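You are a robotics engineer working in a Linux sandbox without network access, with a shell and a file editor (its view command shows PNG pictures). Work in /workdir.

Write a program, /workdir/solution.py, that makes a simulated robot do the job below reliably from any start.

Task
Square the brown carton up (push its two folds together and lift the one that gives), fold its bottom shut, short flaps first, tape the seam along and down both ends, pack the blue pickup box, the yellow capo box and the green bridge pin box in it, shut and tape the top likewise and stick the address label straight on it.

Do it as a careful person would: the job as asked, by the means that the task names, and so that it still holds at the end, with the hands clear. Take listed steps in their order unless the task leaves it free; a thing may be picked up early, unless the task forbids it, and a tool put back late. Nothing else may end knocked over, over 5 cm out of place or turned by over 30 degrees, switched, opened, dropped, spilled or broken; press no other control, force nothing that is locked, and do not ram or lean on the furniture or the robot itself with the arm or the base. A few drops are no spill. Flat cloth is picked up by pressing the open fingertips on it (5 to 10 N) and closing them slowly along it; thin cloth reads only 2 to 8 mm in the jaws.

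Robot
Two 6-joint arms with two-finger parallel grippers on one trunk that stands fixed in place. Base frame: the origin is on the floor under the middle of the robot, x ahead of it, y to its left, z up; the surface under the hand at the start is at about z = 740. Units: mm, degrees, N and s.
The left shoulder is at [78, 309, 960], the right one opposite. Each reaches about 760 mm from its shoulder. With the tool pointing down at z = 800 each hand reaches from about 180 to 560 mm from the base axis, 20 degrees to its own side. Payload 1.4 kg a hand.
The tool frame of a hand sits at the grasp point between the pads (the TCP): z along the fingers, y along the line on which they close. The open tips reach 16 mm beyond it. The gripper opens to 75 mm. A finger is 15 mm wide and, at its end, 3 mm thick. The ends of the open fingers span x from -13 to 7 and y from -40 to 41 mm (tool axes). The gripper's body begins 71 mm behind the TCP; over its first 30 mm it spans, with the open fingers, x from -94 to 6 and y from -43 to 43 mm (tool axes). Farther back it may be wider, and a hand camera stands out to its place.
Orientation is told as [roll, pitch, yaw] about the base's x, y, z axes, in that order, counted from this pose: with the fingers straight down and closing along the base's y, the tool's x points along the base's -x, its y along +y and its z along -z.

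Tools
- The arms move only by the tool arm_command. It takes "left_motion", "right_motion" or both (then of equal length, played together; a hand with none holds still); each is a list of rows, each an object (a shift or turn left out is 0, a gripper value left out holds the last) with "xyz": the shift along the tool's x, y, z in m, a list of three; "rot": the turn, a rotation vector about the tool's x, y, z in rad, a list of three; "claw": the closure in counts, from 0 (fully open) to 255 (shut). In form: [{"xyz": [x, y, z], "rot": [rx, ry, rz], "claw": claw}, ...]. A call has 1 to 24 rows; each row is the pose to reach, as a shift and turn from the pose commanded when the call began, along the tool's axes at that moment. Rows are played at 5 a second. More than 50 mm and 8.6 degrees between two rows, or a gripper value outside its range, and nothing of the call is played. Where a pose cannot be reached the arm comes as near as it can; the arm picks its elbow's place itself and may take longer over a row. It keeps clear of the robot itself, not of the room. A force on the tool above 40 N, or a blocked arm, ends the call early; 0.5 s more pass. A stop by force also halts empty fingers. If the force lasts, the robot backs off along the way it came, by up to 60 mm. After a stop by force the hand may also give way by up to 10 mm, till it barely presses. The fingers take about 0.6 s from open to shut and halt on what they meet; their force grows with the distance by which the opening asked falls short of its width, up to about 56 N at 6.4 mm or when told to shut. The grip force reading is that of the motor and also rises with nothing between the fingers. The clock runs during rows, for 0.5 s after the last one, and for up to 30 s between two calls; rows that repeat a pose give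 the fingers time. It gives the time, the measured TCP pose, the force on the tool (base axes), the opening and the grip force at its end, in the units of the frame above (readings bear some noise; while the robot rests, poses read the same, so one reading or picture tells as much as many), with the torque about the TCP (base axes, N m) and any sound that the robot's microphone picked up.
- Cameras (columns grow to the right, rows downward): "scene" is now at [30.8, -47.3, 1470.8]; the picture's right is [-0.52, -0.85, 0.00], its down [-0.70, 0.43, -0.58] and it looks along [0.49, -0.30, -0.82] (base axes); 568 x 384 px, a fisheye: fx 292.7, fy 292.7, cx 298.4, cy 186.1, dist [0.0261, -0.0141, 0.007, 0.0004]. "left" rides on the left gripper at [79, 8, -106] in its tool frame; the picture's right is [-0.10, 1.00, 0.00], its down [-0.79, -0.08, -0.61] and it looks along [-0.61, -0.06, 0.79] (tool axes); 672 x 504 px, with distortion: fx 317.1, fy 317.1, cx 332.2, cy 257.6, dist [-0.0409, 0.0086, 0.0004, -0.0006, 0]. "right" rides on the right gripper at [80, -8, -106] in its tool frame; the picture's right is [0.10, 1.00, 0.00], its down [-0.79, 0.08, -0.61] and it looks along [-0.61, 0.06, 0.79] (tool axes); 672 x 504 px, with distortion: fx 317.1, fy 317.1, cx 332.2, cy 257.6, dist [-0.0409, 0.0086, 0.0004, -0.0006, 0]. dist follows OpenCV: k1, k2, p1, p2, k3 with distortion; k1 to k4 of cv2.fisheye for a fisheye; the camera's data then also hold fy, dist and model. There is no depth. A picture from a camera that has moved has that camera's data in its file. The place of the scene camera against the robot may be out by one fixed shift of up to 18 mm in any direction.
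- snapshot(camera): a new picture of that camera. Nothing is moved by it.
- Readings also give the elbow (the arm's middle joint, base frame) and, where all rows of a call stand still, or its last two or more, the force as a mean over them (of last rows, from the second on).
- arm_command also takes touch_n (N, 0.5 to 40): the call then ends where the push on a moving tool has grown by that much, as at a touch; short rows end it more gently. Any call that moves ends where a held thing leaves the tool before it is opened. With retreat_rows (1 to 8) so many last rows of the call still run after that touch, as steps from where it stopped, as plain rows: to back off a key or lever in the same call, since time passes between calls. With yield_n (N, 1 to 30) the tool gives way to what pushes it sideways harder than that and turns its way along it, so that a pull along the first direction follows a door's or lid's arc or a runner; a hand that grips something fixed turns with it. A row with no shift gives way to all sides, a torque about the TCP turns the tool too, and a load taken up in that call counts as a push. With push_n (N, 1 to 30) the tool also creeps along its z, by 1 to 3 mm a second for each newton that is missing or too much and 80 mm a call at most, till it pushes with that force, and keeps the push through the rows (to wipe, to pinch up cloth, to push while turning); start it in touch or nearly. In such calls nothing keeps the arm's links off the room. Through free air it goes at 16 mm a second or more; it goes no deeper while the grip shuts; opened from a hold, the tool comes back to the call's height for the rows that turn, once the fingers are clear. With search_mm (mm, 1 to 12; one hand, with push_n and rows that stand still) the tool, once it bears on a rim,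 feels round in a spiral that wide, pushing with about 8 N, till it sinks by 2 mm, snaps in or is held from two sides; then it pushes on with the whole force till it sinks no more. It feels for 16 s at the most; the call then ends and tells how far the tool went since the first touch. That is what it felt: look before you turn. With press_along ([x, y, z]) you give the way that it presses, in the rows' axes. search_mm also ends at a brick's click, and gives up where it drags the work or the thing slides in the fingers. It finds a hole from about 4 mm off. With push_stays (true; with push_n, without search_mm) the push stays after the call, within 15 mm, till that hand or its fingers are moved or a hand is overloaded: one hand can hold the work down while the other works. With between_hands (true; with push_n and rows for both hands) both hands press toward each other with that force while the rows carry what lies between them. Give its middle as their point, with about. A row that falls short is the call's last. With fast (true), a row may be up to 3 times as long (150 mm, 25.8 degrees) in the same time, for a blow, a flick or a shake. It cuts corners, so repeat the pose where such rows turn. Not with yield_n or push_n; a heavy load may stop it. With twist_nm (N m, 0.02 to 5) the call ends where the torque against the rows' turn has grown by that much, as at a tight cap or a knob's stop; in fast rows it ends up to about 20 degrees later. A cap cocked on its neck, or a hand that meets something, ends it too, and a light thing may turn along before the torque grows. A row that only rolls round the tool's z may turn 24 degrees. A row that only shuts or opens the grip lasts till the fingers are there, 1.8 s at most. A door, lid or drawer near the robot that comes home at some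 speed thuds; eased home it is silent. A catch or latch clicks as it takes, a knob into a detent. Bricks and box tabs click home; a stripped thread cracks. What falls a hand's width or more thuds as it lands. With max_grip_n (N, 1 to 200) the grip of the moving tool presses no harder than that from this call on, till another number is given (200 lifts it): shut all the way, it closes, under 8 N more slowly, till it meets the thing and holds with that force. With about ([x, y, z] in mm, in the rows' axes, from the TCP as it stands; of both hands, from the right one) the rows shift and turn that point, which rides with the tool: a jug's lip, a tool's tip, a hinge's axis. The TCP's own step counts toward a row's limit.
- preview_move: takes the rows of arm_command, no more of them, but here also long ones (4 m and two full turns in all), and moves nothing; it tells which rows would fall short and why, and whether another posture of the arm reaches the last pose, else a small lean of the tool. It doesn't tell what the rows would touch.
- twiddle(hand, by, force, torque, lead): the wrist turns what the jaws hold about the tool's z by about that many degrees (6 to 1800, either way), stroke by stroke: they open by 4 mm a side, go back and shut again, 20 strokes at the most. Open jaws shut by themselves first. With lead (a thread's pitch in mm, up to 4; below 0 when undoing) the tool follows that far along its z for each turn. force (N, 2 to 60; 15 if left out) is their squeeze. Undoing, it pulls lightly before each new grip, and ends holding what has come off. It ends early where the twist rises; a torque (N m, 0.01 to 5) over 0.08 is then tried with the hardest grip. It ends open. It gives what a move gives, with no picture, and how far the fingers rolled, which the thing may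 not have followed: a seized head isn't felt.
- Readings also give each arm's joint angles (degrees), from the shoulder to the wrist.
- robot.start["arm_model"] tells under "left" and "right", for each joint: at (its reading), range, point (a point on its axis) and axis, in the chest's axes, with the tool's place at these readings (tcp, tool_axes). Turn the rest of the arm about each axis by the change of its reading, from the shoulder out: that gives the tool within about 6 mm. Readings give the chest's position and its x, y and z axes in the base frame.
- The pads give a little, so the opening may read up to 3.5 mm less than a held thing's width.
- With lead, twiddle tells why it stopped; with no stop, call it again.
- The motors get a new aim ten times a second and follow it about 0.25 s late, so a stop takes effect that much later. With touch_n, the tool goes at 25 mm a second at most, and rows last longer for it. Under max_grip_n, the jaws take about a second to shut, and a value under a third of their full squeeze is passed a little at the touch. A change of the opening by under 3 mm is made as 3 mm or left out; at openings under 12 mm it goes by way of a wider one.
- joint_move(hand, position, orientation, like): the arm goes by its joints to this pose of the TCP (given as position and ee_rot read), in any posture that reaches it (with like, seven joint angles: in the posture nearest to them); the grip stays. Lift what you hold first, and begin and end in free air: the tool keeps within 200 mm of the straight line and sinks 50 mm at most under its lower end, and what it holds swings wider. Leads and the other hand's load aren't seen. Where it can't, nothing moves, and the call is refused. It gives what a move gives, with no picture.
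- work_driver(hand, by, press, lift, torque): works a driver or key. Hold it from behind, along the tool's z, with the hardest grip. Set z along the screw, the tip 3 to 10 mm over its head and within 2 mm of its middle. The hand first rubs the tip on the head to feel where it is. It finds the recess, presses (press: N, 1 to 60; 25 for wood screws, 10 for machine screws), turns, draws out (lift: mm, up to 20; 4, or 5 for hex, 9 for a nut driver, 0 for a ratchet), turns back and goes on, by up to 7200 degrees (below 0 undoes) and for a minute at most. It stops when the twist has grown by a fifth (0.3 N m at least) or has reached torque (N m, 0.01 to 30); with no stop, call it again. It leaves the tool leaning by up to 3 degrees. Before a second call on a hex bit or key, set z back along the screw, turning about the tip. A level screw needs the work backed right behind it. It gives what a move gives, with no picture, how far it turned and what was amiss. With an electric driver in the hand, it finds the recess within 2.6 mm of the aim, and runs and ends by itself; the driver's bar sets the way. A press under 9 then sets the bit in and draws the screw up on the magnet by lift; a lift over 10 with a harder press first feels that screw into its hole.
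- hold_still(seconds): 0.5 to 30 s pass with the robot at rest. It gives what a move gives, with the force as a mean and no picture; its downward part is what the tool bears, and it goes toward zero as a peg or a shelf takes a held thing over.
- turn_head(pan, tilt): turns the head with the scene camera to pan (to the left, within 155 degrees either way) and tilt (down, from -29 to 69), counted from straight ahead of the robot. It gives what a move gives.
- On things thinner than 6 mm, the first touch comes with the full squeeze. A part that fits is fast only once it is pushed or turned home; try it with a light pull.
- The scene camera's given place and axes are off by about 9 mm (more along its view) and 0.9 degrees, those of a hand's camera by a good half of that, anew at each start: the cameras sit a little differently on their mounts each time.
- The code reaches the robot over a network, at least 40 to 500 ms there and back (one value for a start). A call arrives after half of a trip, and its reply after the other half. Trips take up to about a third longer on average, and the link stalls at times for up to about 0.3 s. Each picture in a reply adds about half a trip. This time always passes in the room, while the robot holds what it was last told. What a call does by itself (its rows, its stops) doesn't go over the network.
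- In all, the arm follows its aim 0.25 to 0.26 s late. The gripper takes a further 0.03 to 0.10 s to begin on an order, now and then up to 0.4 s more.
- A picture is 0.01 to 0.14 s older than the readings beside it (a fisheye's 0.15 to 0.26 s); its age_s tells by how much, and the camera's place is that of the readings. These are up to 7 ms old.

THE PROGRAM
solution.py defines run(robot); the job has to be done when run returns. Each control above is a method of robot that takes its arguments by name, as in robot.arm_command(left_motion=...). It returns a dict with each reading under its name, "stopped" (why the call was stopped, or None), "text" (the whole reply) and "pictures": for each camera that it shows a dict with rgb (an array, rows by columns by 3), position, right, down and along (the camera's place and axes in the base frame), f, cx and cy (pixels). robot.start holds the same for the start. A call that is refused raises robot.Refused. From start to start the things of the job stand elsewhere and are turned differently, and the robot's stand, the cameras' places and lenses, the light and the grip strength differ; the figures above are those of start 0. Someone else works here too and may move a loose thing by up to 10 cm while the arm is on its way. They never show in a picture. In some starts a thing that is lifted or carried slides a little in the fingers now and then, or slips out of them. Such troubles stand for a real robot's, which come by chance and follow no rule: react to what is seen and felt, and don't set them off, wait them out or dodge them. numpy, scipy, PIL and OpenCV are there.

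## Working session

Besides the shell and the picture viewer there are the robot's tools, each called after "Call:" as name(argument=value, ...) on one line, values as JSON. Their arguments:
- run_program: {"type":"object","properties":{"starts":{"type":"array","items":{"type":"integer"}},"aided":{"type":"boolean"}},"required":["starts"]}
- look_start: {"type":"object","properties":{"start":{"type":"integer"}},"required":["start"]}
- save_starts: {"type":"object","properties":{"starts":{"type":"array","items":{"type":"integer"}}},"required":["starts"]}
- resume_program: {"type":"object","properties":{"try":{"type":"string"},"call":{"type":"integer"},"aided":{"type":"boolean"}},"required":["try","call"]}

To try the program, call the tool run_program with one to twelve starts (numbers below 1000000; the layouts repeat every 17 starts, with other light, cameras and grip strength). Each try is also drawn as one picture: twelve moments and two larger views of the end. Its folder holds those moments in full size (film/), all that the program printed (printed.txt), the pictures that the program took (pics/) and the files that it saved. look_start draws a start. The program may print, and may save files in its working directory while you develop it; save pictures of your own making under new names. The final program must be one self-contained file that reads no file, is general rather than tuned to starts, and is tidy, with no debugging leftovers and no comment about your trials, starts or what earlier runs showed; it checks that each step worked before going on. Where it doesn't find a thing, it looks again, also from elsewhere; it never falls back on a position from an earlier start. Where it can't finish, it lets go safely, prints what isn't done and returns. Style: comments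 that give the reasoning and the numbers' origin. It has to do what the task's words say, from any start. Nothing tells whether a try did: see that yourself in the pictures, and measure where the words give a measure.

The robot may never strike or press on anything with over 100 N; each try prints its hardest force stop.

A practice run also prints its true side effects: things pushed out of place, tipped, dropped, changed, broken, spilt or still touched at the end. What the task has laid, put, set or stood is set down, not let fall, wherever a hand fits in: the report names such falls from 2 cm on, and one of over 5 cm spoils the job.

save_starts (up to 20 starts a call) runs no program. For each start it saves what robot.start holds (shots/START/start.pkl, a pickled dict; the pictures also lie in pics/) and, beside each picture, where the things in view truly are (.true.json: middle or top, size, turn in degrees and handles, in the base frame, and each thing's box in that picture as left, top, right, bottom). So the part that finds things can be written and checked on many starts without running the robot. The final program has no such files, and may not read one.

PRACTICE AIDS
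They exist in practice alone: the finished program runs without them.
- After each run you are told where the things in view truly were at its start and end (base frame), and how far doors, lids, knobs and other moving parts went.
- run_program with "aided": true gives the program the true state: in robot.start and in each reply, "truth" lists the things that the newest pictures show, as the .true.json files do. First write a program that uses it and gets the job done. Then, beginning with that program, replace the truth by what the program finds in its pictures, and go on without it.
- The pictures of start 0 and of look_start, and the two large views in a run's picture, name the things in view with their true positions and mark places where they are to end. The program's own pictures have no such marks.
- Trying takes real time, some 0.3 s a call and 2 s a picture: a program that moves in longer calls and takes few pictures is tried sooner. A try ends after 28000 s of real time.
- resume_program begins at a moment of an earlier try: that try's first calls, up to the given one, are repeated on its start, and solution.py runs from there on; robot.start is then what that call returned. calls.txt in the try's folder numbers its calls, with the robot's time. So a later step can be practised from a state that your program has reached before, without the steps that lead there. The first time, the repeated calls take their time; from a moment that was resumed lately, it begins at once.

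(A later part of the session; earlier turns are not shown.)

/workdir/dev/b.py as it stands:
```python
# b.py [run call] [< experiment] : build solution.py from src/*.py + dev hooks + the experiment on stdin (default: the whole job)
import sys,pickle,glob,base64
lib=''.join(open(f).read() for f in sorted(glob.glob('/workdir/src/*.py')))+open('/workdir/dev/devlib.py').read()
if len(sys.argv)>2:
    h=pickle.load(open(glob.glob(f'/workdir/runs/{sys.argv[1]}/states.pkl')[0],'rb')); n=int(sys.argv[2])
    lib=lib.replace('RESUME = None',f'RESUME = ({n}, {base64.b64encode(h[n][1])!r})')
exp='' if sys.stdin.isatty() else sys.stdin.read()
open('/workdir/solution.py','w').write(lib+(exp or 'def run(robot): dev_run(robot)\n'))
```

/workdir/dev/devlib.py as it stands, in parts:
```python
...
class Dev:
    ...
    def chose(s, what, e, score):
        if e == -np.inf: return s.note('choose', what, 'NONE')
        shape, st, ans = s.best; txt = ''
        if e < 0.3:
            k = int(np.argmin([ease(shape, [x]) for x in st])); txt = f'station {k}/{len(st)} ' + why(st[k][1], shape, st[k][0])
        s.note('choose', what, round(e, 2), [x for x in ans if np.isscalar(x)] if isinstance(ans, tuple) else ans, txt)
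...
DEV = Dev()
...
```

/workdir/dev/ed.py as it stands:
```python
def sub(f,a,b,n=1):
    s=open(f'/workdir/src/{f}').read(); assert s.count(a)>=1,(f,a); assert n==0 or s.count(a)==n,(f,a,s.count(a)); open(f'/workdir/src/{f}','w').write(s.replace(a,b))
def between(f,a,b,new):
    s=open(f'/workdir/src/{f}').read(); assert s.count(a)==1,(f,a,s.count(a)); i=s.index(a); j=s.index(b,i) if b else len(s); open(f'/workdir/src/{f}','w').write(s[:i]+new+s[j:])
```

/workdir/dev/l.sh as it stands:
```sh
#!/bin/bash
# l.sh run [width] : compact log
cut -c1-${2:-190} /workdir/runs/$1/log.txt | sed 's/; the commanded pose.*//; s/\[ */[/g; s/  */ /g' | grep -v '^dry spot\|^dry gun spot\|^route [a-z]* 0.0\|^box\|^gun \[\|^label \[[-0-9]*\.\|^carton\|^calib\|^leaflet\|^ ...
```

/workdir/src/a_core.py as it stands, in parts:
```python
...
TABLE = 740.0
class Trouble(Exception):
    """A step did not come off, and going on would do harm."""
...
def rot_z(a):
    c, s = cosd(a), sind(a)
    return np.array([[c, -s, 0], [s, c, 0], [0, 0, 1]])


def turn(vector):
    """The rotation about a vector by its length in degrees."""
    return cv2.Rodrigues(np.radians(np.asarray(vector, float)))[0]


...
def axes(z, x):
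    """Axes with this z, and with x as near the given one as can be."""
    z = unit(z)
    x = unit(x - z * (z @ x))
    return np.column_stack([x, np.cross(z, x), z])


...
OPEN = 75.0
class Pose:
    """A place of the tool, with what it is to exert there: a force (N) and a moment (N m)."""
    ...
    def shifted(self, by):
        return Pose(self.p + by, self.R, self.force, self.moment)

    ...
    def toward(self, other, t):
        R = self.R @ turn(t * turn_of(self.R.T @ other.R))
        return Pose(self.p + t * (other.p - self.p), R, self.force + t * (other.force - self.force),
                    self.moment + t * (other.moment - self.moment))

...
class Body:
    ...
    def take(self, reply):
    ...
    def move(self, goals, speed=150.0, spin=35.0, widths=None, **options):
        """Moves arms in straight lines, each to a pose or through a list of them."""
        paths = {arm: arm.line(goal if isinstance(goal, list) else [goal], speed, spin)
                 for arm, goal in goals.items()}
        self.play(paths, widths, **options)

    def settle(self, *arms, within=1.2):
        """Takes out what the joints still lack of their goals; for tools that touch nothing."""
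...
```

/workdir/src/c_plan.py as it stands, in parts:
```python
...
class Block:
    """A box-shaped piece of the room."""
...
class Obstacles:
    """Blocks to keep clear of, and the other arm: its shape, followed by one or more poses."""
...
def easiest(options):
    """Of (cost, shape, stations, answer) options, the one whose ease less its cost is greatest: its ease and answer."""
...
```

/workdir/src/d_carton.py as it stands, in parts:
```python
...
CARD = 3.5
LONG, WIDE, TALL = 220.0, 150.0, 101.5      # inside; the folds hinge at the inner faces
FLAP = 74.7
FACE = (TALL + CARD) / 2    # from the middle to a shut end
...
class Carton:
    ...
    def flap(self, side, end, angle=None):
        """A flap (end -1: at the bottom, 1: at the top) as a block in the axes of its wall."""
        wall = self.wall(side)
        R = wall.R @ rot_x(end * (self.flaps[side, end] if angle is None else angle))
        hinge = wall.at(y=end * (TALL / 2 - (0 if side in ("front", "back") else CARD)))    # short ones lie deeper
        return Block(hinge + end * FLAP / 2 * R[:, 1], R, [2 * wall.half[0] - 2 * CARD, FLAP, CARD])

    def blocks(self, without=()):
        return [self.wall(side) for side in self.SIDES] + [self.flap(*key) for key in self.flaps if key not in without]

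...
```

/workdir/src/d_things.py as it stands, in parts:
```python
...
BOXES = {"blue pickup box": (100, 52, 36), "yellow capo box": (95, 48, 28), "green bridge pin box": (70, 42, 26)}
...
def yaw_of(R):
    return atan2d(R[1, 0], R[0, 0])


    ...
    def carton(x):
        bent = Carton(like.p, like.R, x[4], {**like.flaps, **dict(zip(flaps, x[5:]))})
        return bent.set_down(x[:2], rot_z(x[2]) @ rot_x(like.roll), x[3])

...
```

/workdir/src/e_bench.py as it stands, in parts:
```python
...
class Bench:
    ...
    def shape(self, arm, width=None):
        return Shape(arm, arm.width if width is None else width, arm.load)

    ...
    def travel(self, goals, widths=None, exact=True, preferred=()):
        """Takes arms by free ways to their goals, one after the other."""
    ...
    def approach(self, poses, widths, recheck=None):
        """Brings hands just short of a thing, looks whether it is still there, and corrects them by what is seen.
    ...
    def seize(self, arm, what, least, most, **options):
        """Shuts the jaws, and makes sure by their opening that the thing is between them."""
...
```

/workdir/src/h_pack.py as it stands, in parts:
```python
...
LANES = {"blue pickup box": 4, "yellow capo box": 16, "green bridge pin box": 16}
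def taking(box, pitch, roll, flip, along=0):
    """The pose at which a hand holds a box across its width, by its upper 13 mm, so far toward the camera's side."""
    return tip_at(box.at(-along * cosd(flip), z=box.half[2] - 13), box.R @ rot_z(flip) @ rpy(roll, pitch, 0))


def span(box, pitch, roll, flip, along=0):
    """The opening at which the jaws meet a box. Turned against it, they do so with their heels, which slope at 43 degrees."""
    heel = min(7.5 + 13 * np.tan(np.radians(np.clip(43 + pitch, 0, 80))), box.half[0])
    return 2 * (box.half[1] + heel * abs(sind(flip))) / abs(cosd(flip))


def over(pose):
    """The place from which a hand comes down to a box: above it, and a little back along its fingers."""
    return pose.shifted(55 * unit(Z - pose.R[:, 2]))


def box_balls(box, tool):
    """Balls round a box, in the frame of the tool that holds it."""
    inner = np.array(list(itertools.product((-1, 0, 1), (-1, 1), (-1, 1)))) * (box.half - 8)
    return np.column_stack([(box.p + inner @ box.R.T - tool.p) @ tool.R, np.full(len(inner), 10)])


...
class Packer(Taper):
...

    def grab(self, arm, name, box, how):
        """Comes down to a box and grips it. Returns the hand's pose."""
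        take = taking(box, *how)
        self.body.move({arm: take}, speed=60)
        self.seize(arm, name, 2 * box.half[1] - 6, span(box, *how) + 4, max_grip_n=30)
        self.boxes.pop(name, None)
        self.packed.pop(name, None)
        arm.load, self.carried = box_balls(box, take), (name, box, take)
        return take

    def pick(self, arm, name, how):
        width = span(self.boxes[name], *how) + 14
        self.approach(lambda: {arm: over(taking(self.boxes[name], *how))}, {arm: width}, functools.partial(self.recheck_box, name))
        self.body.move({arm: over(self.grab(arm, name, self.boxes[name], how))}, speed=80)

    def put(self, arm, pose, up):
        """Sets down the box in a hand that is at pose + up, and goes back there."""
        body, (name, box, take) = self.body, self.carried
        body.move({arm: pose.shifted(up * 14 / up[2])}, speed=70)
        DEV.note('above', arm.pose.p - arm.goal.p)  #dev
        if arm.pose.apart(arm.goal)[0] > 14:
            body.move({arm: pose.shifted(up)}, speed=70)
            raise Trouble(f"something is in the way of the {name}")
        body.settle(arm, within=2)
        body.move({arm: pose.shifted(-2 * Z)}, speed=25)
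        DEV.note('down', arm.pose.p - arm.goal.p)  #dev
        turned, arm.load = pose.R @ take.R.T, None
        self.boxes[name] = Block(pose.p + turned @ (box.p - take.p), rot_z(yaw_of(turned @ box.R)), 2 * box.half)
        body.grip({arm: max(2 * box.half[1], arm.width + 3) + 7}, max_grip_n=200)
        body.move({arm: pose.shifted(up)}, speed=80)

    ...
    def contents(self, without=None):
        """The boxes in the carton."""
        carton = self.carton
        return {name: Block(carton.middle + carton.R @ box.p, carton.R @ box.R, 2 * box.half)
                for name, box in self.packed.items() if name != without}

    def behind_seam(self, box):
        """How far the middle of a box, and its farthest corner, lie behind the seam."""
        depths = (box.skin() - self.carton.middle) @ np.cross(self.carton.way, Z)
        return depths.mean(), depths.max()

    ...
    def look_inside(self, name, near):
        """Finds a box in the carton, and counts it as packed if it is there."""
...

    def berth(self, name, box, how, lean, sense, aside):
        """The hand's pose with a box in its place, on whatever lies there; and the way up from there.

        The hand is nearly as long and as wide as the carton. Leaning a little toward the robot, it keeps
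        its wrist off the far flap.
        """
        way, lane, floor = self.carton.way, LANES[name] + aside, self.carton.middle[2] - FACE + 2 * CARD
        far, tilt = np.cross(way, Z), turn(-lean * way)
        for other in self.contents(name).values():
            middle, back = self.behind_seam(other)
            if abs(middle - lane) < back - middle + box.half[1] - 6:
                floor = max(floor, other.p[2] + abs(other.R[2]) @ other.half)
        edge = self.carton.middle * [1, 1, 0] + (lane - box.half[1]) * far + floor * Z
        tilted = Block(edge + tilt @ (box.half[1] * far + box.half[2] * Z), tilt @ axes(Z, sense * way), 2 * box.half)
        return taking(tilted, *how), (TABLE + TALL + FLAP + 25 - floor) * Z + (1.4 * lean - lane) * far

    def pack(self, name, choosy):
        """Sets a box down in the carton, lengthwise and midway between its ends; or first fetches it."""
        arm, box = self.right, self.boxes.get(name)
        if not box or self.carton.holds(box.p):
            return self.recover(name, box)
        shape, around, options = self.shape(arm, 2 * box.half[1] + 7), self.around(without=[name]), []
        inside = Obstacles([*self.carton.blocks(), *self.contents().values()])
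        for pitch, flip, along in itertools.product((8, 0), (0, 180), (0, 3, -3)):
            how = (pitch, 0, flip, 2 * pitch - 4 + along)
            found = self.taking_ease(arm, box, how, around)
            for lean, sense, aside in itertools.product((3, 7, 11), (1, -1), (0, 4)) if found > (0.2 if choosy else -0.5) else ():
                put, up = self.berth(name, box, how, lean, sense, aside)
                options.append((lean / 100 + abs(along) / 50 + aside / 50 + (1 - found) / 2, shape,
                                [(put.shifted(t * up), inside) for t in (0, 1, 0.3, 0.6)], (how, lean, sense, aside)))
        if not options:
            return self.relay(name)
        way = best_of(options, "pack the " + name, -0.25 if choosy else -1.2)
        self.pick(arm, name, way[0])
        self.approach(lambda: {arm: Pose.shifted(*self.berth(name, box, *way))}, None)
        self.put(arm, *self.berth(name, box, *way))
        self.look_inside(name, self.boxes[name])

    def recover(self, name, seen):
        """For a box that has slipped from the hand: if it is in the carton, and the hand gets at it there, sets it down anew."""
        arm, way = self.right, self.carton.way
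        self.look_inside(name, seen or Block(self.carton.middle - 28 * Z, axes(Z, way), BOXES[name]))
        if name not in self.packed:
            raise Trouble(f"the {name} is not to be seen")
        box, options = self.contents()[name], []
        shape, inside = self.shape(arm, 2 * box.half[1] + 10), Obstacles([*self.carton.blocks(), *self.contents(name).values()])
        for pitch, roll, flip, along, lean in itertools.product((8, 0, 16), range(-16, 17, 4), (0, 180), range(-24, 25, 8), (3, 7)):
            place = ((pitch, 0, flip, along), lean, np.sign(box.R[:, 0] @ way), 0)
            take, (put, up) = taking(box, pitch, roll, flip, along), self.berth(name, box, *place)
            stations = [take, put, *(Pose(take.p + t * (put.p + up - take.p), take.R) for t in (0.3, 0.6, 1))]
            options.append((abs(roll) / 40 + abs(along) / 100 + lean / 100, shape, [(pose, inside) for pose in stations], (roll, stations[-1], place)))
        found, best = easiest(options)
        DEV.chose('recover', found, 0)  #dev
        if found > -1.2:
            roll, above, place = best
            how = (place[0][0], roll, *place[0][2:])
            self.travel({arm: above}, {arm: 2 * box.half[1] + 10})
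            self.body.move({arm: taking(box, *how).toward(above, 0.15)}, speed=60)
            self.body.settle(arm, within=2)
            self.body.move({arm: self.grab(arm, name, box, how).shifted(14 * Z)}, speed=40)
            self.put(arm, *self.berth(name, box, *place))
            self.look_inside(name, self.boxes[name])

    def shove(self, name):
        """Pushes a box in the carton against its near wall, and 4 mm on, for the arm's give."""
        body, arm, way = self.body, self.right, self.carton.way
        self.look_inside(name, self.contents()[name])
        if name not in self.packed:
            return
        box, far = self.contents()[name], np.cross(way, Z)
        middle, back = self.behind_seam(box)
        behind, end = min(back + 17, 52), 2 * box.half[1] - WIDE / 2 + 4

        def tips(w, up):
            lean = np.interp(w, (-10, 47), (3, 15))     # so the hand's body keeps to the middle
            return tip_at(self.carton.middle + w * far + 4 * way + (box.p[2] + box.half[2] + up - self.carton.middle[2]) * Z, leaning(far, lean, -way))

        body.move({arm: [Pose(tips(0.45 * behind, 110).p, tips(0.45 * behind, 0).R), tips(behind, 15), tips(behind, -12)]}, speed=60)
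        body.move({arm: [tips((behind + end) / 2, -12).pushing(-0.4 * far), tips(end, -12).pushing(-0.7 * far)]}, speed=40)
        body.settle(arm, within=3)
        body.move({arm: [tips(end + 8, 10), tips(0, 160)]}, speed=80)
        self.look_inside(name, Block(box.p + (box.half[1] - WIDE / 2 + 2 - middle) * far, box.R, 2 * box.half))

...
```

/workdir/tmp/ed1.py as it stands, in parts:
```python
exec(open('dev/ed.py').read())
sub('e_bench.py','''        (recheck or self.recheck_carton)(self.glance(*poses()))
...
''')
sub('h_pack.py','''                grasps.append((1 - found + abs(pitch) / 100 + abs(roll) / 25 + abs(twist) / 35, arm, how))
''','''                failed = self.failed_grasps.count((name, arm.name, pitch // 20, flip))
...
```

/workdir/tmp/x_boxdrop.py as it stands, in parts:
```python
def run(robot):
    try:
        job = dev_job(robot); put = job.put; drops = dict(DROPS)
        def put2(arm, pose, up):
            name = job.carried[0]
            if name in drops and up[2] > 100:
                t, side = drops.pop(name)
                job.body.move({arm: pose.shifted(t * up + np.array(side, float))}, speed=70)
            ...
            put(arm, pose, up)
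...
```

```bash
cd /workdir; cat > tmp/e115.py <<'EOF'
exec(open('dev/ed.py').read())
f='h_pack.py'
between(f,'    def berth(self, name, box, how, lean, sense, aside):','        edge = self.carton.middle * [1, 1, 0]','''    def floor_under(self, name, lane, width):
        """The height of what a box comes to lie on in the carton, so far behind the seam."""
        floor = self.carton.middle[2] - FACE + 2 * CARD
        for other in self.contents(name).values():
            middle, back = self.behind_seam(other)
            if abs(middle - lane) < back - middle + width / 2 - 6:
                floor = max(floor, other.p[2] + abs(other.R[2]) @ other.half)
        return floor

    def berth(self, name, box, how, lean, sense, aside):
        """The hand's pose with a box in its place; and the way up from there.

        The hand is nearly as long and as wide as the carton. Leaning a little toward the robot, it keeps
        its wrist off the far flap.
        """
        way, lane = self.carton.way, LANES[name] + aside
        far, tilt, floor = np.cross(way, Z), turn(-lean * way), self.floor_under(name, lane, 2 * box.half[1])
''')
sub(f,'return self.recover(name, box)','return self.recover(name, choosy)')
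between(f,'    def recover(self, name, seen):','    def shove(self, name):','''    def recover(self, name, choosy):
        """For a box that has slipped from the hand: if it is in the carton, and the hand gets at it there, lifts it and sets it down anew."""
        arm, way, (_, width, height) = self.right, self.carton.way, BOXES[name]
        lane = self.carton.middle * [1, 1, 0] + LANES[name] * np.cross(way, Z)
        self.look_inside(name, Block(lane + (self.floor_under(name, LANES[name], width) + height / 2) * Z, axes(Z, way), BOXES[name]))
        if name not in self.packed:
            raise Trouble(f"the {name} is not to be seen")
        box, options = self.contents()[name], []
        inside = Obstacles([*self.carton.blocks(), *self.contents(name).values()])
        for spare, pitch, roll, flip, along, lean in itertools.product((20, 10), (8, 0, 16), range(-16, 17, 4), (0, 180), range(-24, 25, 8), (3, 7)):
            opening, place = min(2 * box.half[1] + spare, OPEN), ((pitch, 0, flip, along), lean, np.sign(box.R[:, 0] @ way), 0)
            take, (put, up) = taking(box, pitch, roll, flip, along), self.berth(name, box, *place)
            stations = [take, put, *(Pose(take.p + t * (put.p + up - take.p), take.R) for t in (0.3, 0.6, 1))]
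            options.append((abs(roll) / 40 + abs(along) / 100 + lean / 100 - spare / 20, self.shape(arm, opening), [(pose, inside) for pose in stations],
                            (opening, (pitch, roll, flip, along), stations[-1], place)))
        found, best = easiest(options)
        DEV.chose('recover', found, 0)  #dev
        if found > -1.2 and choosy:
            opening, how, above, place = best
            del self.packed[name]       # until it has been set down
            self.travel({arm: above}, {arm: opening})
            self.body.move({arm: taking(box, *how).toward(above, 0.15)}, speed=60)
            self.body.settle(arm, within=2)
            self.grab(arm, name, box, how)
            self.body.move({arm: [above, Pose.shifted(*self.berth(name, box, *place))]}, speed=70)
            self.put(arm, *self.berth(name, box, *place))
            self.look_inside(name, self.boxes[name])

''')
sub(f,'''        self.boxes.pop(name, None)
        self.packed.pop(name, None)
        arm.load,''','''        self.boxes.pop(name, None)
        arm.load,''')
EOF
cat dev/ed.py; python3 tmp/e115.py; sed -n '/def floor_under/,/def shove/p' src/h_pack.py; sed -n '/^def easiest/,/^def route/p' src/c_plan.py; sed -n '/^class Shape/,/^class Obst/p' src/c_plan.py
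```

```text
def sub(f,a,b,n=1):
    s=open(f'/workdir/src/{f}').read(); assert s.count(a)>=1,(f,a); assert n==0 or s.count(a)==n,(f,a,s.count(a)); open(f'/workdir/src/{f}','w').write(s.replace(a,b))
def between(f,a,b,new):
    s=open(f'/workdir/src/{f}').read(); assert s.count(a)==1,(f,a,s.count(a)); i=s.index(a); j=s.index(b,i) if b else len(s); open(f'/workdir/src/{f}','w').write(s[:i]+new+s[j:])
    def floor_under(self, name, lane, width):
        """The height of what a box comes to lie on in the carton, so far behind the seam."""
        floor = self.carton.middle[2] - FACE + 2 * CARD
        for other in self.contents(name).values():
            middle, back = self.behind_seam(other)
            if abs(middle - lane) < back - middle + width / 2 - 6:
                floor = max(floor, other.p[2] + abs(other.R[2]) @ other.half)
        return floor

    def berth(self, name, box, how, lean, sense, aside):
        """The hand's pose with a box in its place; and the way up from there.

        The hand is nearly as long and as wide as the carton. Leaning a little toward the robot, it keeps
        its wrist off the far flap.
        """
        way, lane = self.carton.way, LANES[name] + aside
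        far, tilt, floor = np.cross(way, Z), turn(-lean * way), self.floor_under(name, lane, 2 * box.half[1])
        edge = self.carton.middle * [1, 1, 0] + (lane - box.half[1]) * far + floor * Z
        tilted = Block(edge + tilt @ (box.half[1] * far + box.half[2] * Z), tilt @ axes(Z, sense * way), 2 * box.half)
        return taking(tilted, *how), (TABLE + TALL + FLAP + 25 - floor) * Z + (1.4 * lean - lane) * far

    def pack(self, name, choosy):
        """Sets a box down in the carton, lengthwise and midway between its ends; or first fetches it."""
        arm, box = self.right, self.boxes.get(name)
        if not box or self.carton.holds(box.p):
            return self.recover(name, choosy)
        shape, around, options = self.shape(arm, 2 * box.half[1] + 7), self.around(without=[name]), []
        inside = Obstacles([*self.carton.blocks(), *self.contents().values()])
        for pitch, flip, along in itertools.product((8, 0), (0, 180), (0, 3, -3)):
            how = (pitch, 0, flip, 2 * pitch - 4 + along)
            found = self.taking_ease(arm, box, how, around)
            for lean, sense, aside in itertools.product((3, 7, 11), (1, -1), (0, 4)) if found > (0.2 if choosy else -0.5) else ():
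                put, up = self.berth(name, box, how, lean, sense, aside)
                options.append((lean / 100 + abs(along) / 50 + aside / 50 + (1 - found) / 2, shape,
                                [(put.shifted(t * up), inside) for t in (0, 1, 0.3, 0.6)], (how, lean, sense, aside)))
        if not options:
            return self.relay(name)
        way = best_of(options, "pack the " + name, -0.25 if choosy else -1.2)
        self.pick(arm, name, way[0])
        self.approach(lambda: {arm: Pose.shifted(*self.berth(name, box, *way))}, None)
        self.put(arm, *self.berth(name, box, *way))
        self.look_inside(name, self.boxes[name])

    def recover(self, name, choosy):
        """For a box that has slipped from the hand: if it is in the carton, and the hand gets at it there, lifts it and sets it down anew."""
        arm, way, (_, width, height) = self.right, self.carton.way, BOXES[name]
        lane = self.carton.middle * [1, 1, 0] + LANES[name] * np.cross(way, Z)
        self.look_inside(name, Block(lane + (self.floor_under(name, LANES[name], width) + height / 2) * Z, axes(Z, way), BOXES[name]))
        if name not in self.packed:
            raise Trouble(f"the {name} is not to be seen")
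        box, options = self.contents()[name], []
        inside = Obstacles([*self.carton.blocks(), *self.contents(name).values()])
        for spare, pitch, roll, flip, along, lean in itertools.product((20, 10), (8, 0, 16), range(-16, 17, 4), (0, 180), range(-24, 25, 8), (3, 7)):
            opening, place = min(2 * box.half[1] + spare, OPEN), ((pitch, 0, flip, along), lean, np.sign(box.R[:, 0] @ way), 0)
            take, (put, up) = taking(box, pitch, roll, flip, along), self.berth(name, box, *place)
            stations = [take, put, *(Pose(take.p + t * (put.p + up - take.p), take.R) for t in (0.3, 0.6, 1))]
            options.append((abs(roll) / 40 + abs(along) / 100 + lean / 100 - spare / 20, self.shape(arm, opening), [(pose, inside) for pose in stations],
                            (opening, (pitch, roll, flip, along), stations[-1], place)))
        found, best = easiest(options)
        DEV.chose('recover', found, 0)  #dev
        if found > -1.2 and choosy:
            opening, how, above, place = best
            del self.packed[name]       # until it has been set down
            self.travel({arm: above}, {arm: opening})
            self.body.move({arm: taking(box, *how).toward(above, 0.15)}, speed=60)
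            self.body.settle(arm, within=2)
            self.grab(arm, name, box, how)
            self.body.move({arm: [above, Pose.shifted(*self.berth(name, box, *place))]}, speed=70)
            self.put(arm, *self.berth(name, box, *place))
            self.look_inside(name, self.boxes[name])

    def shove(self, name):
def easiest(options):
    """Of (cost, shape, stations, answer) options, the one whose ease less its cost is greatest: its ease and answer."""
    score, best = -np.inf, (-np.inf, None)
    for cost, shape, stations, answer in sorted(options, key=lambda option: option[0]):
        if 1 - cost <= score:
            break
        found = ease(shape, stations, score + cost)
        if found - cost > score:
            score, best = found - cost, (found, answer)
            DEV.best = shape, stations, answer  #dev
    return best


def best_of(options, what, least=-0.5):
    found, answer = easiest(options)
    DEV.chose(what, found, 0)  #dev
    if found < least:
        raise Unreachable(f"no way to {what}")
    return answer


def route(shape, obstacles, first, last, preferred=()):
class Shape:
    """An arm with its hand at one opening and what it carries (balls in the tool frame)."""

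    def __init__(self, arm, width, load=None):
        self.arm, self.balls = arm, hand_shape(width)
        # The fingertips may touch; farther back, more room is wanted, up to 12 mm.
        self.want = np.clip(0.2 * (TIP - self.balls[:, 2]) - 3, -3, 12)
        if load is not None:
            self.balls, self.want = np.vstack([self.balls, load]), np.r_[self.want, np.zeros(len(load))]
        self.want = np.r_[self.want, [5] * 11]      # for the wrist and the forearm

    def spheres(self, pose, as_told=False):
        """Middles and radii of the balls of the hand, its load, the wrist and the forearm, and their room to the other arm.

        as_told gives them as the robot itself reckons them: at the commanded pose, and uncalibrated. It keeps
        its wrists and forearms 4 cm from the other arm. A true forearm is that much wider than its tube, too.
        """
        q = self.arm.joints_for(pose)
        if as_told:
            joints, along, pose = self.arm.chain(q + self.arm.wind_up(pose, q))
        else:
            joints, along, _ = self.arm.chain(q + self.arm.offset)
            joints = joints + self.arm.shift
        elbow, wrist, swivel = joints[2:5]
        back = -self.arm.side * along[4]        # the side on which the swivel's motor stands out
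        tube = turn(atan2d(FOREARM[2], FOREARM[0]) * along[3]) @ unit(wrist - elbow)
        limb = np.array([[*swivel, 36], [*swivel + 45 * back, 36], [*swivel + 72 * back, 38], [*wrist, 40],
                         [*(wrist + swivel) / 2 + 25 * back, 36], [*wrist - 45 * tube, 35],
                         *([*wrist - mm * tube, 35] for mm in (90, 135, 180, 225)), [*elbow, 44]])
        return (np.vstack([pose.p + self.balls[:, :3] @ pose.R.T, limb[:, :3]]), np.r_[self.balls[:, 3], limb[:, 3]],
                np.repeat((-np.inf, 40, 40) if as_told else (6, 6, 48), (len(self.balls), 6, 5)))


class Obstacles:
```

```bash
cd /workdir; (echo "DROPS = {'green bridge pin box': (0.6,(0,0,0))}"; cat tmp/x_boxdrop.py) | python3 dev/b.py 114_start84 647; tail -5 solution.py
```

```text
        DEV.pack = pack2
        DEV.stop_at = lambda j, n: 'top flap' in n
        print(job.work())
    except SystemExit: DEV.note('END stop')
    except Exception: DEV.note('END crash', traceback.format_exc()); print('crash')
```

Call:
resume_program(try="runs/114_start84", call=647, aided=true)

```text
start 84: the program ran to its end; ended at 1454 s after 111 calls; force stops 0; side effects: order capo was dropped, not set down; order pins was dropped, not set down; yellow capo box was let fall 21 cm into its place; green bridge pin box was let fall 9 cm into its place; picture: runs/115_start84/film.png
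truly, at the start (base frame, mm): brown carton middle [455.0, -85.0, 742.0], turned -79.0 degrees; blue pickup box middle [288.0, 241.0, 758.0], turned 101.0 degrees; brown carton inside top [411.0, -94.0, 818.0], turned -79.0 degrees; yellow capo box middle [369.0, 109.0, 754.0], turned 133.0 degrees; green bridge pin box middle [414.0, 230.0, 753.0], turned -61.0 degrees; address label middle [660.0, 143.0, 815.0], turned -98.0 degrees; brown carton left bottom flap middle [365.0, -67.0, 748.0], turned to 0.0 degrees (shut 90.0, open 0.0); brown carton front bottom flap middle [368.0, -102.0, 742.0], turned to 0.0 degrees (shut 90.0, open 0.0); brown carton back bottom flap middle [396.0, -249.0, 751.0], turned to 0.0 degrees (shut 90.0, open 0.0); brown carton left wall middle [448.0, -51.0, 748.0], turned to 2.0 degrees (shut 90.0, open 0.0); brown carton back wall middle [483.0, -232.0, 751.0], turned to 178.0 degrees (shut 90.0, open 0.0); brown carton left top flap middle [532.0, -35.0, 748.0], turned to 0.0 degrees (shut 90.0, open 0.0); brown carton front top flap middle [542.0, -68.0, 742.0], turned to 0.0 degrees (shut 90.0, open 0.0); knurled brass nut middle [306.0, 350.0, 756.0], turned -90.0 degrees; chrome dome knob middle [360.0, 340.0, 749.0], turned -90.0 degrees; brown carton back top flap middle [571.0, -215.0, 751.0], turned to 0.0 degrees (shut 90.0, open 0.0)
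truly, at the end (base frame, mm): brown carton middle [493.0, -241.0, 792.0], turned -85.0 degrees; blue pickup box middle [371.0, -258.0, 765.0], turned 94.0 degrees; yellow capo box middle [452.0, -244.0, 761.0], turned 94.0 degrees; green bridge pin box middle [430.0, -250.0, 788.0], turned 94.0 degrees; address label middle [660.0, 143.0, 815.0], turned -98.0 degrees; brown carton back top flap middle [341.0, -260.0, 881.0], turned to 0.9 degrees (shut 90.0, open 0.0); brown carton right top flap middle [426.0, -362.0, 877.0], turned to -0.0 degrees (shut 90.0, open 0.0); brown carton back wall middle [341.0, -260.0, 792.0], turned to 92.6 degrees (shut 90.0, open 0.0); brown carton front top flap middle [495.0, -241.0, 881.0], turned to -2.8 degrees (shut 90.0, open 0.0); brown carton right wall middle [426.0, -362.0, 792.0], turned to 87.4 degrees (shut 90.0, open 0.0); brown carton left top flap middle [408.0, -139.0, 877.0], turned to 0.0 degrees (shut 90.0, open 0.0); red tape gun middle [366.0, -510.0, 769.0], turned 17.0 degrees; brown carton right bottom flap middle [421.0, -324.0, 745.0], turned to 89.8 degrees (shut 90.0, open 0.0); brown carton left wall middle [408.0, -139.0, 792.0], turned to 87.4 degrees (shut 90.0, open 0.0); brown carton left bottom flap middle [413.0, -177.0, 745.0], turned to 89.7 degrees (shut 90.0, open 0.0); knurled brass nut middle [306.0, 350.0, 756.0], turned -90.0 degrees
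truly, parts that move: brown carton left bottom flap turns from 90 (shut) to 0 (open) degrees: 0 at the start, 0 to 89.9 on the way, 89.7 at the end; brown carton front bottom flap turns from 90 (shut) to 0 (open) degrees: 0 at the start, 0 to 90.2 on the way, 90.1 at the end; brown carton back bottom flap turns from 90 (shut) to 0 (open) degrees: 0 at the start, 0 to 90 on the way, 90 at the end; brown carton left wall turns from 90 (shut) to 0 (open) degrees: 2 at the start, 2 to 87.4 on the way, 87.4 at the end; brown carton back wall turns from 90 (shut) to 0 (open) degrees: 178 at the start, 92.6 to 178 on the way, 92.6 at the end; brown carton left top flap turns from 90 (shut) to 0 (open) degrees: 0 at the start, 0 to 0 on the way, 0 at the end; brown carton front top flap turns from 90 (shut) to 0 (open) degrees: 0 at the start, -2.8 to 0 on the way, -2.8 at the end; brown carton back top flap turns from 90 (shut) to 0 (open) degrees: 0 at the start, 0 to 0.9 on the way, 0.9 at the end
the right hand has no proper hold of the yellow capo box; letting go and looking again
practice drop of green bridge pin box; letting go and looking again
```

```bash
cd /workdir; dev/l.sh 115_start84 200; cat runs/115_start84/log.txt | grep -n -E "choose|box " | head -40; ls runs/115_start84 | head -50
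```

```text
 650 watch [406 -251 793] y-85 r90 sq88 FB90 FT-4 RB90 BB90 LB90 | err [3 1 1] [0 0 0] sq0 
== 650 pack the yellow capo box #2 (129 s)
 653 close [403 -253 794] y-86 r90 sq88 FB90 FT-3 RB90 BB90 LB90 | err [0 -1 1] [0 0 0] sq1 
 653 yellow capo box err [0 0 0] in carton [-6 -33 -15] yaw 181 tilt 0 age 0
choose recover -0.69 [np.float64(68.0)] station 1/5 room 41 q[16 27 119 22 93 -77] gap -8 to 8 [481 -244 882] by [-80 -67 -62 0]
seize yellow capo box 0.0 4.6
659 TROUBLE the right hand has no proper hold of the yellow capo box
 674 watch [406 -251 793] y-86 r90 sq87 FB90 FT-4 RB90 BB90 LB90 | err [2 0 1] [0 0 0] sq0 
== 674 pack the yellow capo box #3 (155 s)
 677 close [404 -253 794] y-86 r90 sq87 FB90 FT-3 RB90 BB90 LB90 | err [0 -1 1] [0 0 0] sq-0 
 677 yellow capo box err [-1 1 -1] in carton [-5 -33 -36] yaw 180 tilt 0 age 0
 681 watch [406 -250 793] y-86 r90 sq88 FB90 FT-4 RB90 BB90 LB90 | err [1 1 1] [0 0 0] sq0 
== 681 pack the green bridge pin box #1 (165 s)
grasps [(0.0, 'left', (0, 0, 180)), (0.1, 'left', (-10, 0, 180))]
dry left (0, 0, 180) [333. -10. 769.]
 684 green bridge pin box err [-2 0 0]
seize green bridge pin box 40.8 27.0
above [-1.5 0.5 -0.1]
down [-1.5 0.9 2. ]
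 702 watch [407 -251 794] y-86 r90 sq87 FB90 FT-4 RB90 BB90 LB90 | err [3 1 1] [0 0 0] sq0 
== 702 pack the green bridge pin box #2 (182 s)
 705 green bridge pin box err [-1 2 -1]
seize green bridge pin box 40.8 27.3
 713 close [406 -253 792] y-86 r90 sq87 FB90 FT-3 RB90 BB90 LB90 | err [2 -2 -1] [0 0 0] sq-0 
721 TEXT ['heard: thud']
722 TROUBLE practice drop of green bridge pin box
 737 watch [406 -252 793] y-86 r90 sq87 FB90 FT-3 RB90 BB90 LB90 | err [2 0 1] [0 0 0] sq0 
== 737 pack the green bridge pin box #3 (215 s)
 740 close [405 -253 795] y-85 r90 sq88 FB90 RB90 BB90 LB90 | err [1 -1 3] [0 0 0] sq0 
 740 green bridge pin box err [0 1 -2] in carton [-2 -7 -14] yaw 179 tilt 0 age 0
seize green bridge pin box 41.9 26.3
above [0.4 0. -0.4]
down [-0.6 -0.6 0.7]
 754 close [405 -253 794] y-86 r90 sq87 FB90 FT-3 RB90 BB90 LB90 | err [0 -1 1] [0 0 0] sq0 
 754 green bridge pin box err [0 0 0] in carton [-1 -6 -13] yaw 180 tilt 0 age 0
 758 watch [407 -251 794] y-86 r90 sq88 FB90 FT-4 RB90 BB90 LB90 | err [3 1 1] [0 0 0] sq0 
== 758 fold the right top flap #1 (239 s)
END stop
2:box yellow capo box [95. 28. 48.] [ 422.3 -243.1   95.1   -0.2] 0.82
3:box green bridge pin box [70. 42. 26.] [405.5 228.6 117.9   0.6] 0.82
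7:== 650 pack the yellow capo box #2 (129 s)
11:box yellow capo box [95. 48. 28.] [ 417.2 -246.2   95.2   -0.4] 0.85
12:   653 yellow capo box  err [0 0 0] in carton [-6 -33 -15] yaw 181 tilt 0 age 0
13:choose recover -0.69 [np.float64(68.0)] station 1/5 room 41 q[16 27 119 22 93 -77] gap -8 to 8 [481 -244 882] by [-80 -67 -62 0]
15:seize yellow capo box 0.0 4.6
23:box yellow capo box (95, 48, 28) [ 441.4 -245.8   93.6    2.4] 0.9
24:box green bridge pin box [70. 42. 26.] [403.2 226.8 117.6  -0.5] 0.79
28:== 674 pack the yellow capo box #3 (155 s)
32:box yellow capo box [95. 48. 28.] [ 438.8 -244.9   93.5   -1. ] 0.86
33:   677 yellow capo box  err [-1 1 -1] in carton [-5 -33 -36] yaw 180 tilt 0 age 0
34:choose recover -1.31 [np.float64(68.0)] station 0/5 room 28 q[2 33 111 27 91 90] gap -11 to 8 [482 -244 882] by [-6 33 -82 14]
37:box green bridge pin box [70. 42. 26.] [402.6 229.7 118.5   0.9] 0.82
41:== 681 pack the green bridge pin box #1 (165 s)
43:choose move the green bridge pin box 1.0 [] 
46:box green bridge pin box [70. 42. 26.] [402.6 228.3 118.8   0.1] 0.88
47:   684 green bridge pin box  err [-2 0 0]
48:seize green bridge pin box 40.8 27.0
54:box green bridge pin box [70. 42. 26.] [335.2  -8.8 180.4   1.6] 0.92
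58:== 702 pack the green bridge pin box #2 (182 s)
59:choose pack the green bridge pin box 0.97 [11, -1, 0] 
61:box green bridge pin box [70. 42. 26.] [ 333.7   -6.1 -179.6   -0.7] 0.93
62:   705 green bridge pin box  err [-1 2 -1]
63:seize green bridge pin box 40.8 27.3
75:box green bridge pin box (70, 42, 26) None 0.0
76:box green bridge pin box (70, 26, 42) [ 432.7 -253.8   94.9   -0.3] 0.72
77:box green bridge pin box (42, 26, 70) [ 416.9 -248.3   95.     0.8] 0.66
81:== 737 pack the green bridge pin box #3 (215 s)
85:box green bridge pin box [70. 42. 26.] [ 418.7 -249.3   94.3   -1. ] 0.83
86:   740 green bridge pin box  err [0 1 -2] in carton [-2 -7 -14] yaw 179 tilt 0 age 0
87:choose recover 0.38 [np.float64(52.0)] 
89:seize green bridge pin box 41.9 26.3
95:box green bridge pin box [70. 42. 26.] [ 417.1 -251.7   94.2   -3.1] 0.83
96:   754 green bridge pin box  err [0 0 0] in carton [-1 -6 -13] yaw 180 tilt 0 age 0
calls.txt
film
film.png
log.txt
pics
printed.txt
q0648.pkl
q0649.pkl
q0650.pkl
q0652.pkl
q0653.pkl
q0666.pkl
q0667.pkl
q0668.pkl
q0670.pkl
q0673.pkl
q0676.pkl
q0677.pkl
q0679.pkl
q0680.pkl
q0681.pkl
q0683.pkl
q0684.pkl
q0700.pkl
q0701.pkl
q0702.pkl
q0704.pkl
q0705.pkl
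q0712.pkl
q0713.pkl
q0729.pkl
q0730.pkl
q0731.pkl
q0733.pkl
q0736.pkl
q0739.pkl
q0740.pkl
q0753.pkl
q0754.pkl
q0756.pkl
q0757.pkl
q0758.pkl
solution.py
states.pkl
trace.txt
v0648s.jpg
v0649l.jpg
v0650r.jpg
v0652s.jpg
v0653r.jpg
```

```bash
cd /workdir; cat > tmp/e116.py <<'EOF'
exec(open('dev/ed.py').read())
f='h_pack.py'
between(f,'    def recover(self, name, choosy):','    def shove(self, name):','''    def recover(self, name, choosy):
        """For a box that has slipped from the hand: if it is in the carton, and the hand gets at it there, takes it out to pack it anew."""
        arm, way, (_, width, height) = self.right, self.carton.way, BOXES[name]
        lane = self.carton.middle * [1, 1, 0] + LANES[name] * np.cross(way, Z)
        self.look_inside(name, Block(lane + (self.floor_under(name, LANES[name], width) + height / 2) * Z, axes(Z, way), BOXES[name]))
        if name not in self.packed:
            raise Trouble(f"the {name} is not to be seen")
        box, options = self.contents()[name], []
        inside, around = Obstacles([*self.carton.blocks(), *self.contents(name).values()]), self.around()
        home = Block([*self.carried[1].p[:2], TABLE + box.half[2]], rot_z(yaw_of(self.carried[1].R)), 2 * box.half)
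        for spare, pitch, roll, flip, along, turned in itertools.product((20, 10), (8, 0, 16), range(-16, 17, 4), (0, 180), range(-24, 25, 8), (0, 180)):
            opening, how = min(2 * box.half[1] + spare, OPEN), (pitch, roll, flip, along)
            take, put = taking(box, *how), taking(home, pitch, 0, turned, along if turned == flip else -along)
            above = take.shifted((TABLE + TALL + FLAP + 25 - box.p[2] + box.half[2]) * Z - self.behind_seam(box)[0] * np.cross(way, Z))
            stations = [(take.toward(above, t), inside) for t in (0, 0.3, 0.6, 1)] + [(put, around)]
            options.append((abs(roll) / 40 + abs(along) / 100 - spare / 20, self.shape(arm, opening), stations, (opening, how, above, put)))
        found, best = easiest(options)
        DEV.chose('recover', found, 0)  #dev
        if found > -0.5 and choosy:
            opening, how, above, put = best
            del self.packed[name]
            self.travel({arm: above}, {arm: opening})
            self.body.move({arm: taking(box, *how).toward(above, 0.15)}, speed=60)
            self.body.settle(arm, within=2)
            self.grab(arm, name, box, how)
            self.body.move({arm: above}, speed=70)
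            self.travel({arm: put.shifted(55 * Z)})
            self.put(arm, put, 55 * Z)

''')
EOF
python3 tmp/e116.py; (echo "DROPS = {}"; cat tmp/x_boxdrop.py) | python3 dev/b.py 115_start84 737
```

```text
(no output)
```

Call:
resume_program(try="runs/115_start84", call=737, aided=true)

```text
start 84: the program ran to its end; ended at 1498 s after 52 calls; force stops 0; side effects: order capo was dropped, not set down; order pins was dropped, not set down; yellow capo box was let fall 21 cm into its place; green bridge pin box was let fall 9 cm into its place; picture: runs/116_start84/film.png
truly, at the start (base frame, mm): brown carton middle [455.0, -85.0, 742.0], turned -79.0 degrees; blue pickup box middle [288.0, 241.0, 758.0], turned 101.0 degrees; brown carton inside top [411.0, -94.0, 818.0], turned -79.0 degrees; yellow capo box middle [369.0, 109.0, 754.0], turned 133.0 degrees; green bridge pin box middle [414.0, 230.0, 753.0], turned -61.0 degrees; address label middle [660.0, 143.0, 815.0], turned -98.0 degrees; brown carton left bottom flap middle [365.0, -67.0, 748.0], turned to 0.0 degrees (shut 90.0, open 0.0); brown carton front bottom flap middle [368.0, -102.0, 742.0], turned to 0.0 degrees (shut 90.0, open 0.0); brown carton back bottom flap middle [396.0, -249.0, 751.0], turned to 0.0 degrees (shut 90.0, open 0.0); brown carton left wall middle [448.0, -51.0, 748.0], turned to 2.0 degrees (shut 90.0, open 0.0); brown carton back wall middle [483.0, -232.0, 751.0], turned to 178.0 degrees (shut 90.0, open 0.0); brown carton left top flap middle [532.0, -35.0, 748.0], turned to 0.0 degrees (shut 90.0, open 0.0); brown carton front top flap middle [542.0, -68.0, 742.0], turned to 0.0 degrees (shut 90.0, open 0.0); knurled brass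 nut middle [306.0, 350.0, 756.0], turned -90.0 degrees; chrome dome knob middle [360.0, 340.0, 749.0], turned -90.0 degrees; brown carton back top flap middle [571.0, -215.0, 751.0], turned to 0.0 degrees (shut 90.0, open 0.0)
truly, at the end (base frame, mm): brown carton middle [493.0, -241.0, 792.0], turned -85.0 degrees; blue pickup box middle [371.0, -258.0, 765.0], turned 94.0 degrees; yellow capo box middle [452.0, -244.0, 761.0], turned 94.0 degrees; green bridge pin box middle [421.0, -252.0, 786.0], turned 94.0 degrees; address label middle [660.0, 143.0, 815.0], turned -98.0 degrees; brown carton back top flap middle [341.0, -260.0, 881.0], turned to 0.9 degrees (shut 90.0, open 0.0); brown carton right top flap middle [426.0, -362.0, 877.0], turned to -0.0 degrees (shut 90.0, open 0.0); brown carton back wall middle [341.0, -260.0, 792.0], turned to 92.6 degrees (shut 90.0, open 0.0); brown carton front top flap middle [495.0, -241.0, 881.0], turned to -2.8 degrees (shut 90.0, open 0.0); brown carton right wall middle [426.0, -362.0, 792.0], turned to 87.4 degrees (shut 90.0, open 0.0); brown carton left top flap middle [408.0, -139.0, 877.0], turned to 0.0 degrees (shut 90.0, open 0.0); red tape gun middle [366.0, -510.0, 769.0], turned 17.0 degrees; brown carton right bottom flap middle [421.0, -324.0, 745.0], turned to 89.7 degrees (shut 90.0, open 0.0); brown carton left wall middle [408.0, -139.0, 792.0], turned to 87.4 degrees (shut 90.0, open 0.0); brown carton left bottom flap middle [413.0, -177.0, 745.0], turned to 89.7 degrees (shut 90.0, open 0.0); knurled brass nut middle [306.0, 350.0, 756.0], turned -90.0 degrees
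truly, parts that move: brown carton left bottom flap turns from 90 (shut) to 0 (open) degrees: 0 at the start, 0 to 89.9 on the way, 89.7 at the end; brown carton front bottom flap turns from 90 (shut) to 0 (open) degrees: 0 at the start, 0 to 90.2 on the way, 90.1 at the end; brown carton back bottom flap turns from 90 (shut) to 0 (open) degrees: 0 at the start, 0 to 90 on the way, 90 at the end; brown carton left wall turns from 90 (shut) to 0 (open) degrees: 2 at the start, 2 to 87.4 on the way, 87.4 at the end; brown carton back wall turns from 90 (shut) to 0 (open) degrees: 178 at the start, 92.6 to 178 on the way, 92.6 at the end; brown carton left top flap turns from 90 (shut) to 0 (open) degrees: 0 at the start, 0 to 0 on the way, 0 at the end; brown carton front top flap turns from 90 (shut) to 0 (open) degrees: 0 at the start, -2.8 to 0 on the way, -2.8 at the end; brown carton back top flap turns from 90 (shut) to 0 (open) degrees: 0 at the start, 0 to 0.9 on the way, 0.9 at the end
```

```bash
cd /workdir; dev/l.sh 116_start84 200; grep choose runs/116_start84/log.txt
```

```text
 740 watch [407 -251 794] y-86 r90 sq88 FB90 FT-4 RB90 BB90 LB90 | err [3 1 1] [0 0 0] sq0 
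== 740 pack the green bridge pin box #3 (60 s)
 743 close [404 -253 794] y-86 r90 sq88 FB90 FT-3 RB90 BB90 LB90 | err [0 -2 2] [0 0 0] sq0 
 743 green bridge pin box err [0 0 -2] in carton [-2 -6 -14] yaw 180 tilt 0 age 0
seize green bridge pin box 41.3 26.0
above [-0.8 1.2 -0.4]
down [-1.1 0.7 2.9]
 760 watch [407 -251 793] y-86 r90 sq87 FB90 FT-4 RB90 BB90 LB90 | err [3 1 1] [0 0 0] sq-0 
== 760 pack the green bridge pin box #4 (84 s)
 763 green bridge pin box err [0 2 -1]
seize green bridge pin box 40.8 27.3
 775 close [405 -253 794] y-86 r90 sq87 FB90 FT-3 RB90 BB90 LB90 | err [1 -2 1] [0 0 0] sq-0 
above [-1.3 1.3 -0.4]
down [-1.6 1.2 -0.4]
 785 close [405 -253 794] y-86 r90 sq88 FB90 FT-3 RB90 BB90 LB90 | err [0 -1 1] [0 0 0] sq0 
 785 green bridge pin box err [-3 1 2] in carton [0 -8 -4] yaw 180 tilt 36 age 0
 789 watch [407 -251 794] y-86 r90 sq88 FB90 FT-4 RB90 BB90 LB90 | err [2 1 1] [0 0 0] sq0 
== 789 fold the right top flap #1 (116 s)
END stop
choose recover 0.62 [np.float64(52.0)] 
choose pack the green bridge pin box 1.0 [11, 1, 0] 
```

```bash
cd /workdir; cat > tmp/e117.py <<'EOF'
exec(open('dev/ed.py').read())
f='h_pack.py'
between(f,'    def recover(self, name, choosy):','    def shove(self, name):','''    def look_for_fallen(self, name):
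        """For a box that is not on the table: if it has slipped from the hand over the carton, it is in there."""
        way, (_, width, height) = self.carton.way, BOXES[name]
        lane = self.carton.middle * [1, 1, 0] + LANES[name] * np.cross(way, Z)
        self.look_inside(name, Block(lane + (self.floor_under(name, LANES[name], width) + height / 2) * Z, axes(Z, way), BOXES[name]))
        if name not in self.packed:
            raise Trouble(f"the {name} is not to be seen")

''')
sub(f,'return self.recover(name, choosy)','return self.look_for_fallen(name)')
between(f,'    def grab(self, arm, name, box, how):','    def put(self, arm, pose, up):','''    def pick(self, arm, name, how):
        """Comes down to a box, grips it and lifts it."""
        width = span(self.boxes[name], *how) + 14
        self.approach(lambda: {arm: over(taking(self.boxes[name], *how))}, {arm: width}, functools.partial(self.recheck_box, name))
        box = self.boxes[name]
        take = taking(box, *how)
        self.body.move({arm: take}, speed=60)
        self.seize(arm, name, 2 * box.half[1] - 6, span(box, *how) + 4, max_grip_n=30)
        arm.load, self.carried = box_balls(box, take), (name, self.boxes.pop(name), take)
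        self.body.move({arm: over(take)}, speed=80)

''')
EOF
python3 tmp/e117.py
cat dev/dryall.sh; bash dev/dryall.sh 2>&1 | tail -30
```

```text
export OMP_NUM_THREADS=1 OPENBLAS_NUM_THREADS=1; cd /workdir
(timeout 570 dev/py tmp/dry.py 0 1 2 3 4 5 6 7 16 > tmp/d0.txt 2>&1 & timeout 570 dev/py tmp/dry.py 8 9 10 11 12 13 14 15 > tmp/d1.txt 2>&1; wait); cat tmp/d0.txt tmp/d1.txt | grep -v letting | paste -s -d,
for n in $(seq 0 16); do grep -B1 TROUBLE tmp/dry$n.txt | grep -v '^--' | head -2 | sed "s/^/$n: /" | cut -c1-200; done
0 None 60 4013,1 None 67 4043,2 None 57 4019,3 None 45 4173,4 None 155 4102,5 None 79 4018,6 None 47 3733,8 None 69 4233,9 None 94 4125,10 None 67 3901,11 None 74 4039,12 None 71 3993,13 None 91 4036,14 None 58 3972
10: choose move the blue pickup box NONE
10: 0 TROUBLE no way to move the blue pickup box
```

```bash
cd /workdir; python3 dev/b.py < /dev/null; python3 -c "import ast;ast.parse(open('solution.py').read())"; cp -r src bak/src_117
```

```text
(no output)
```

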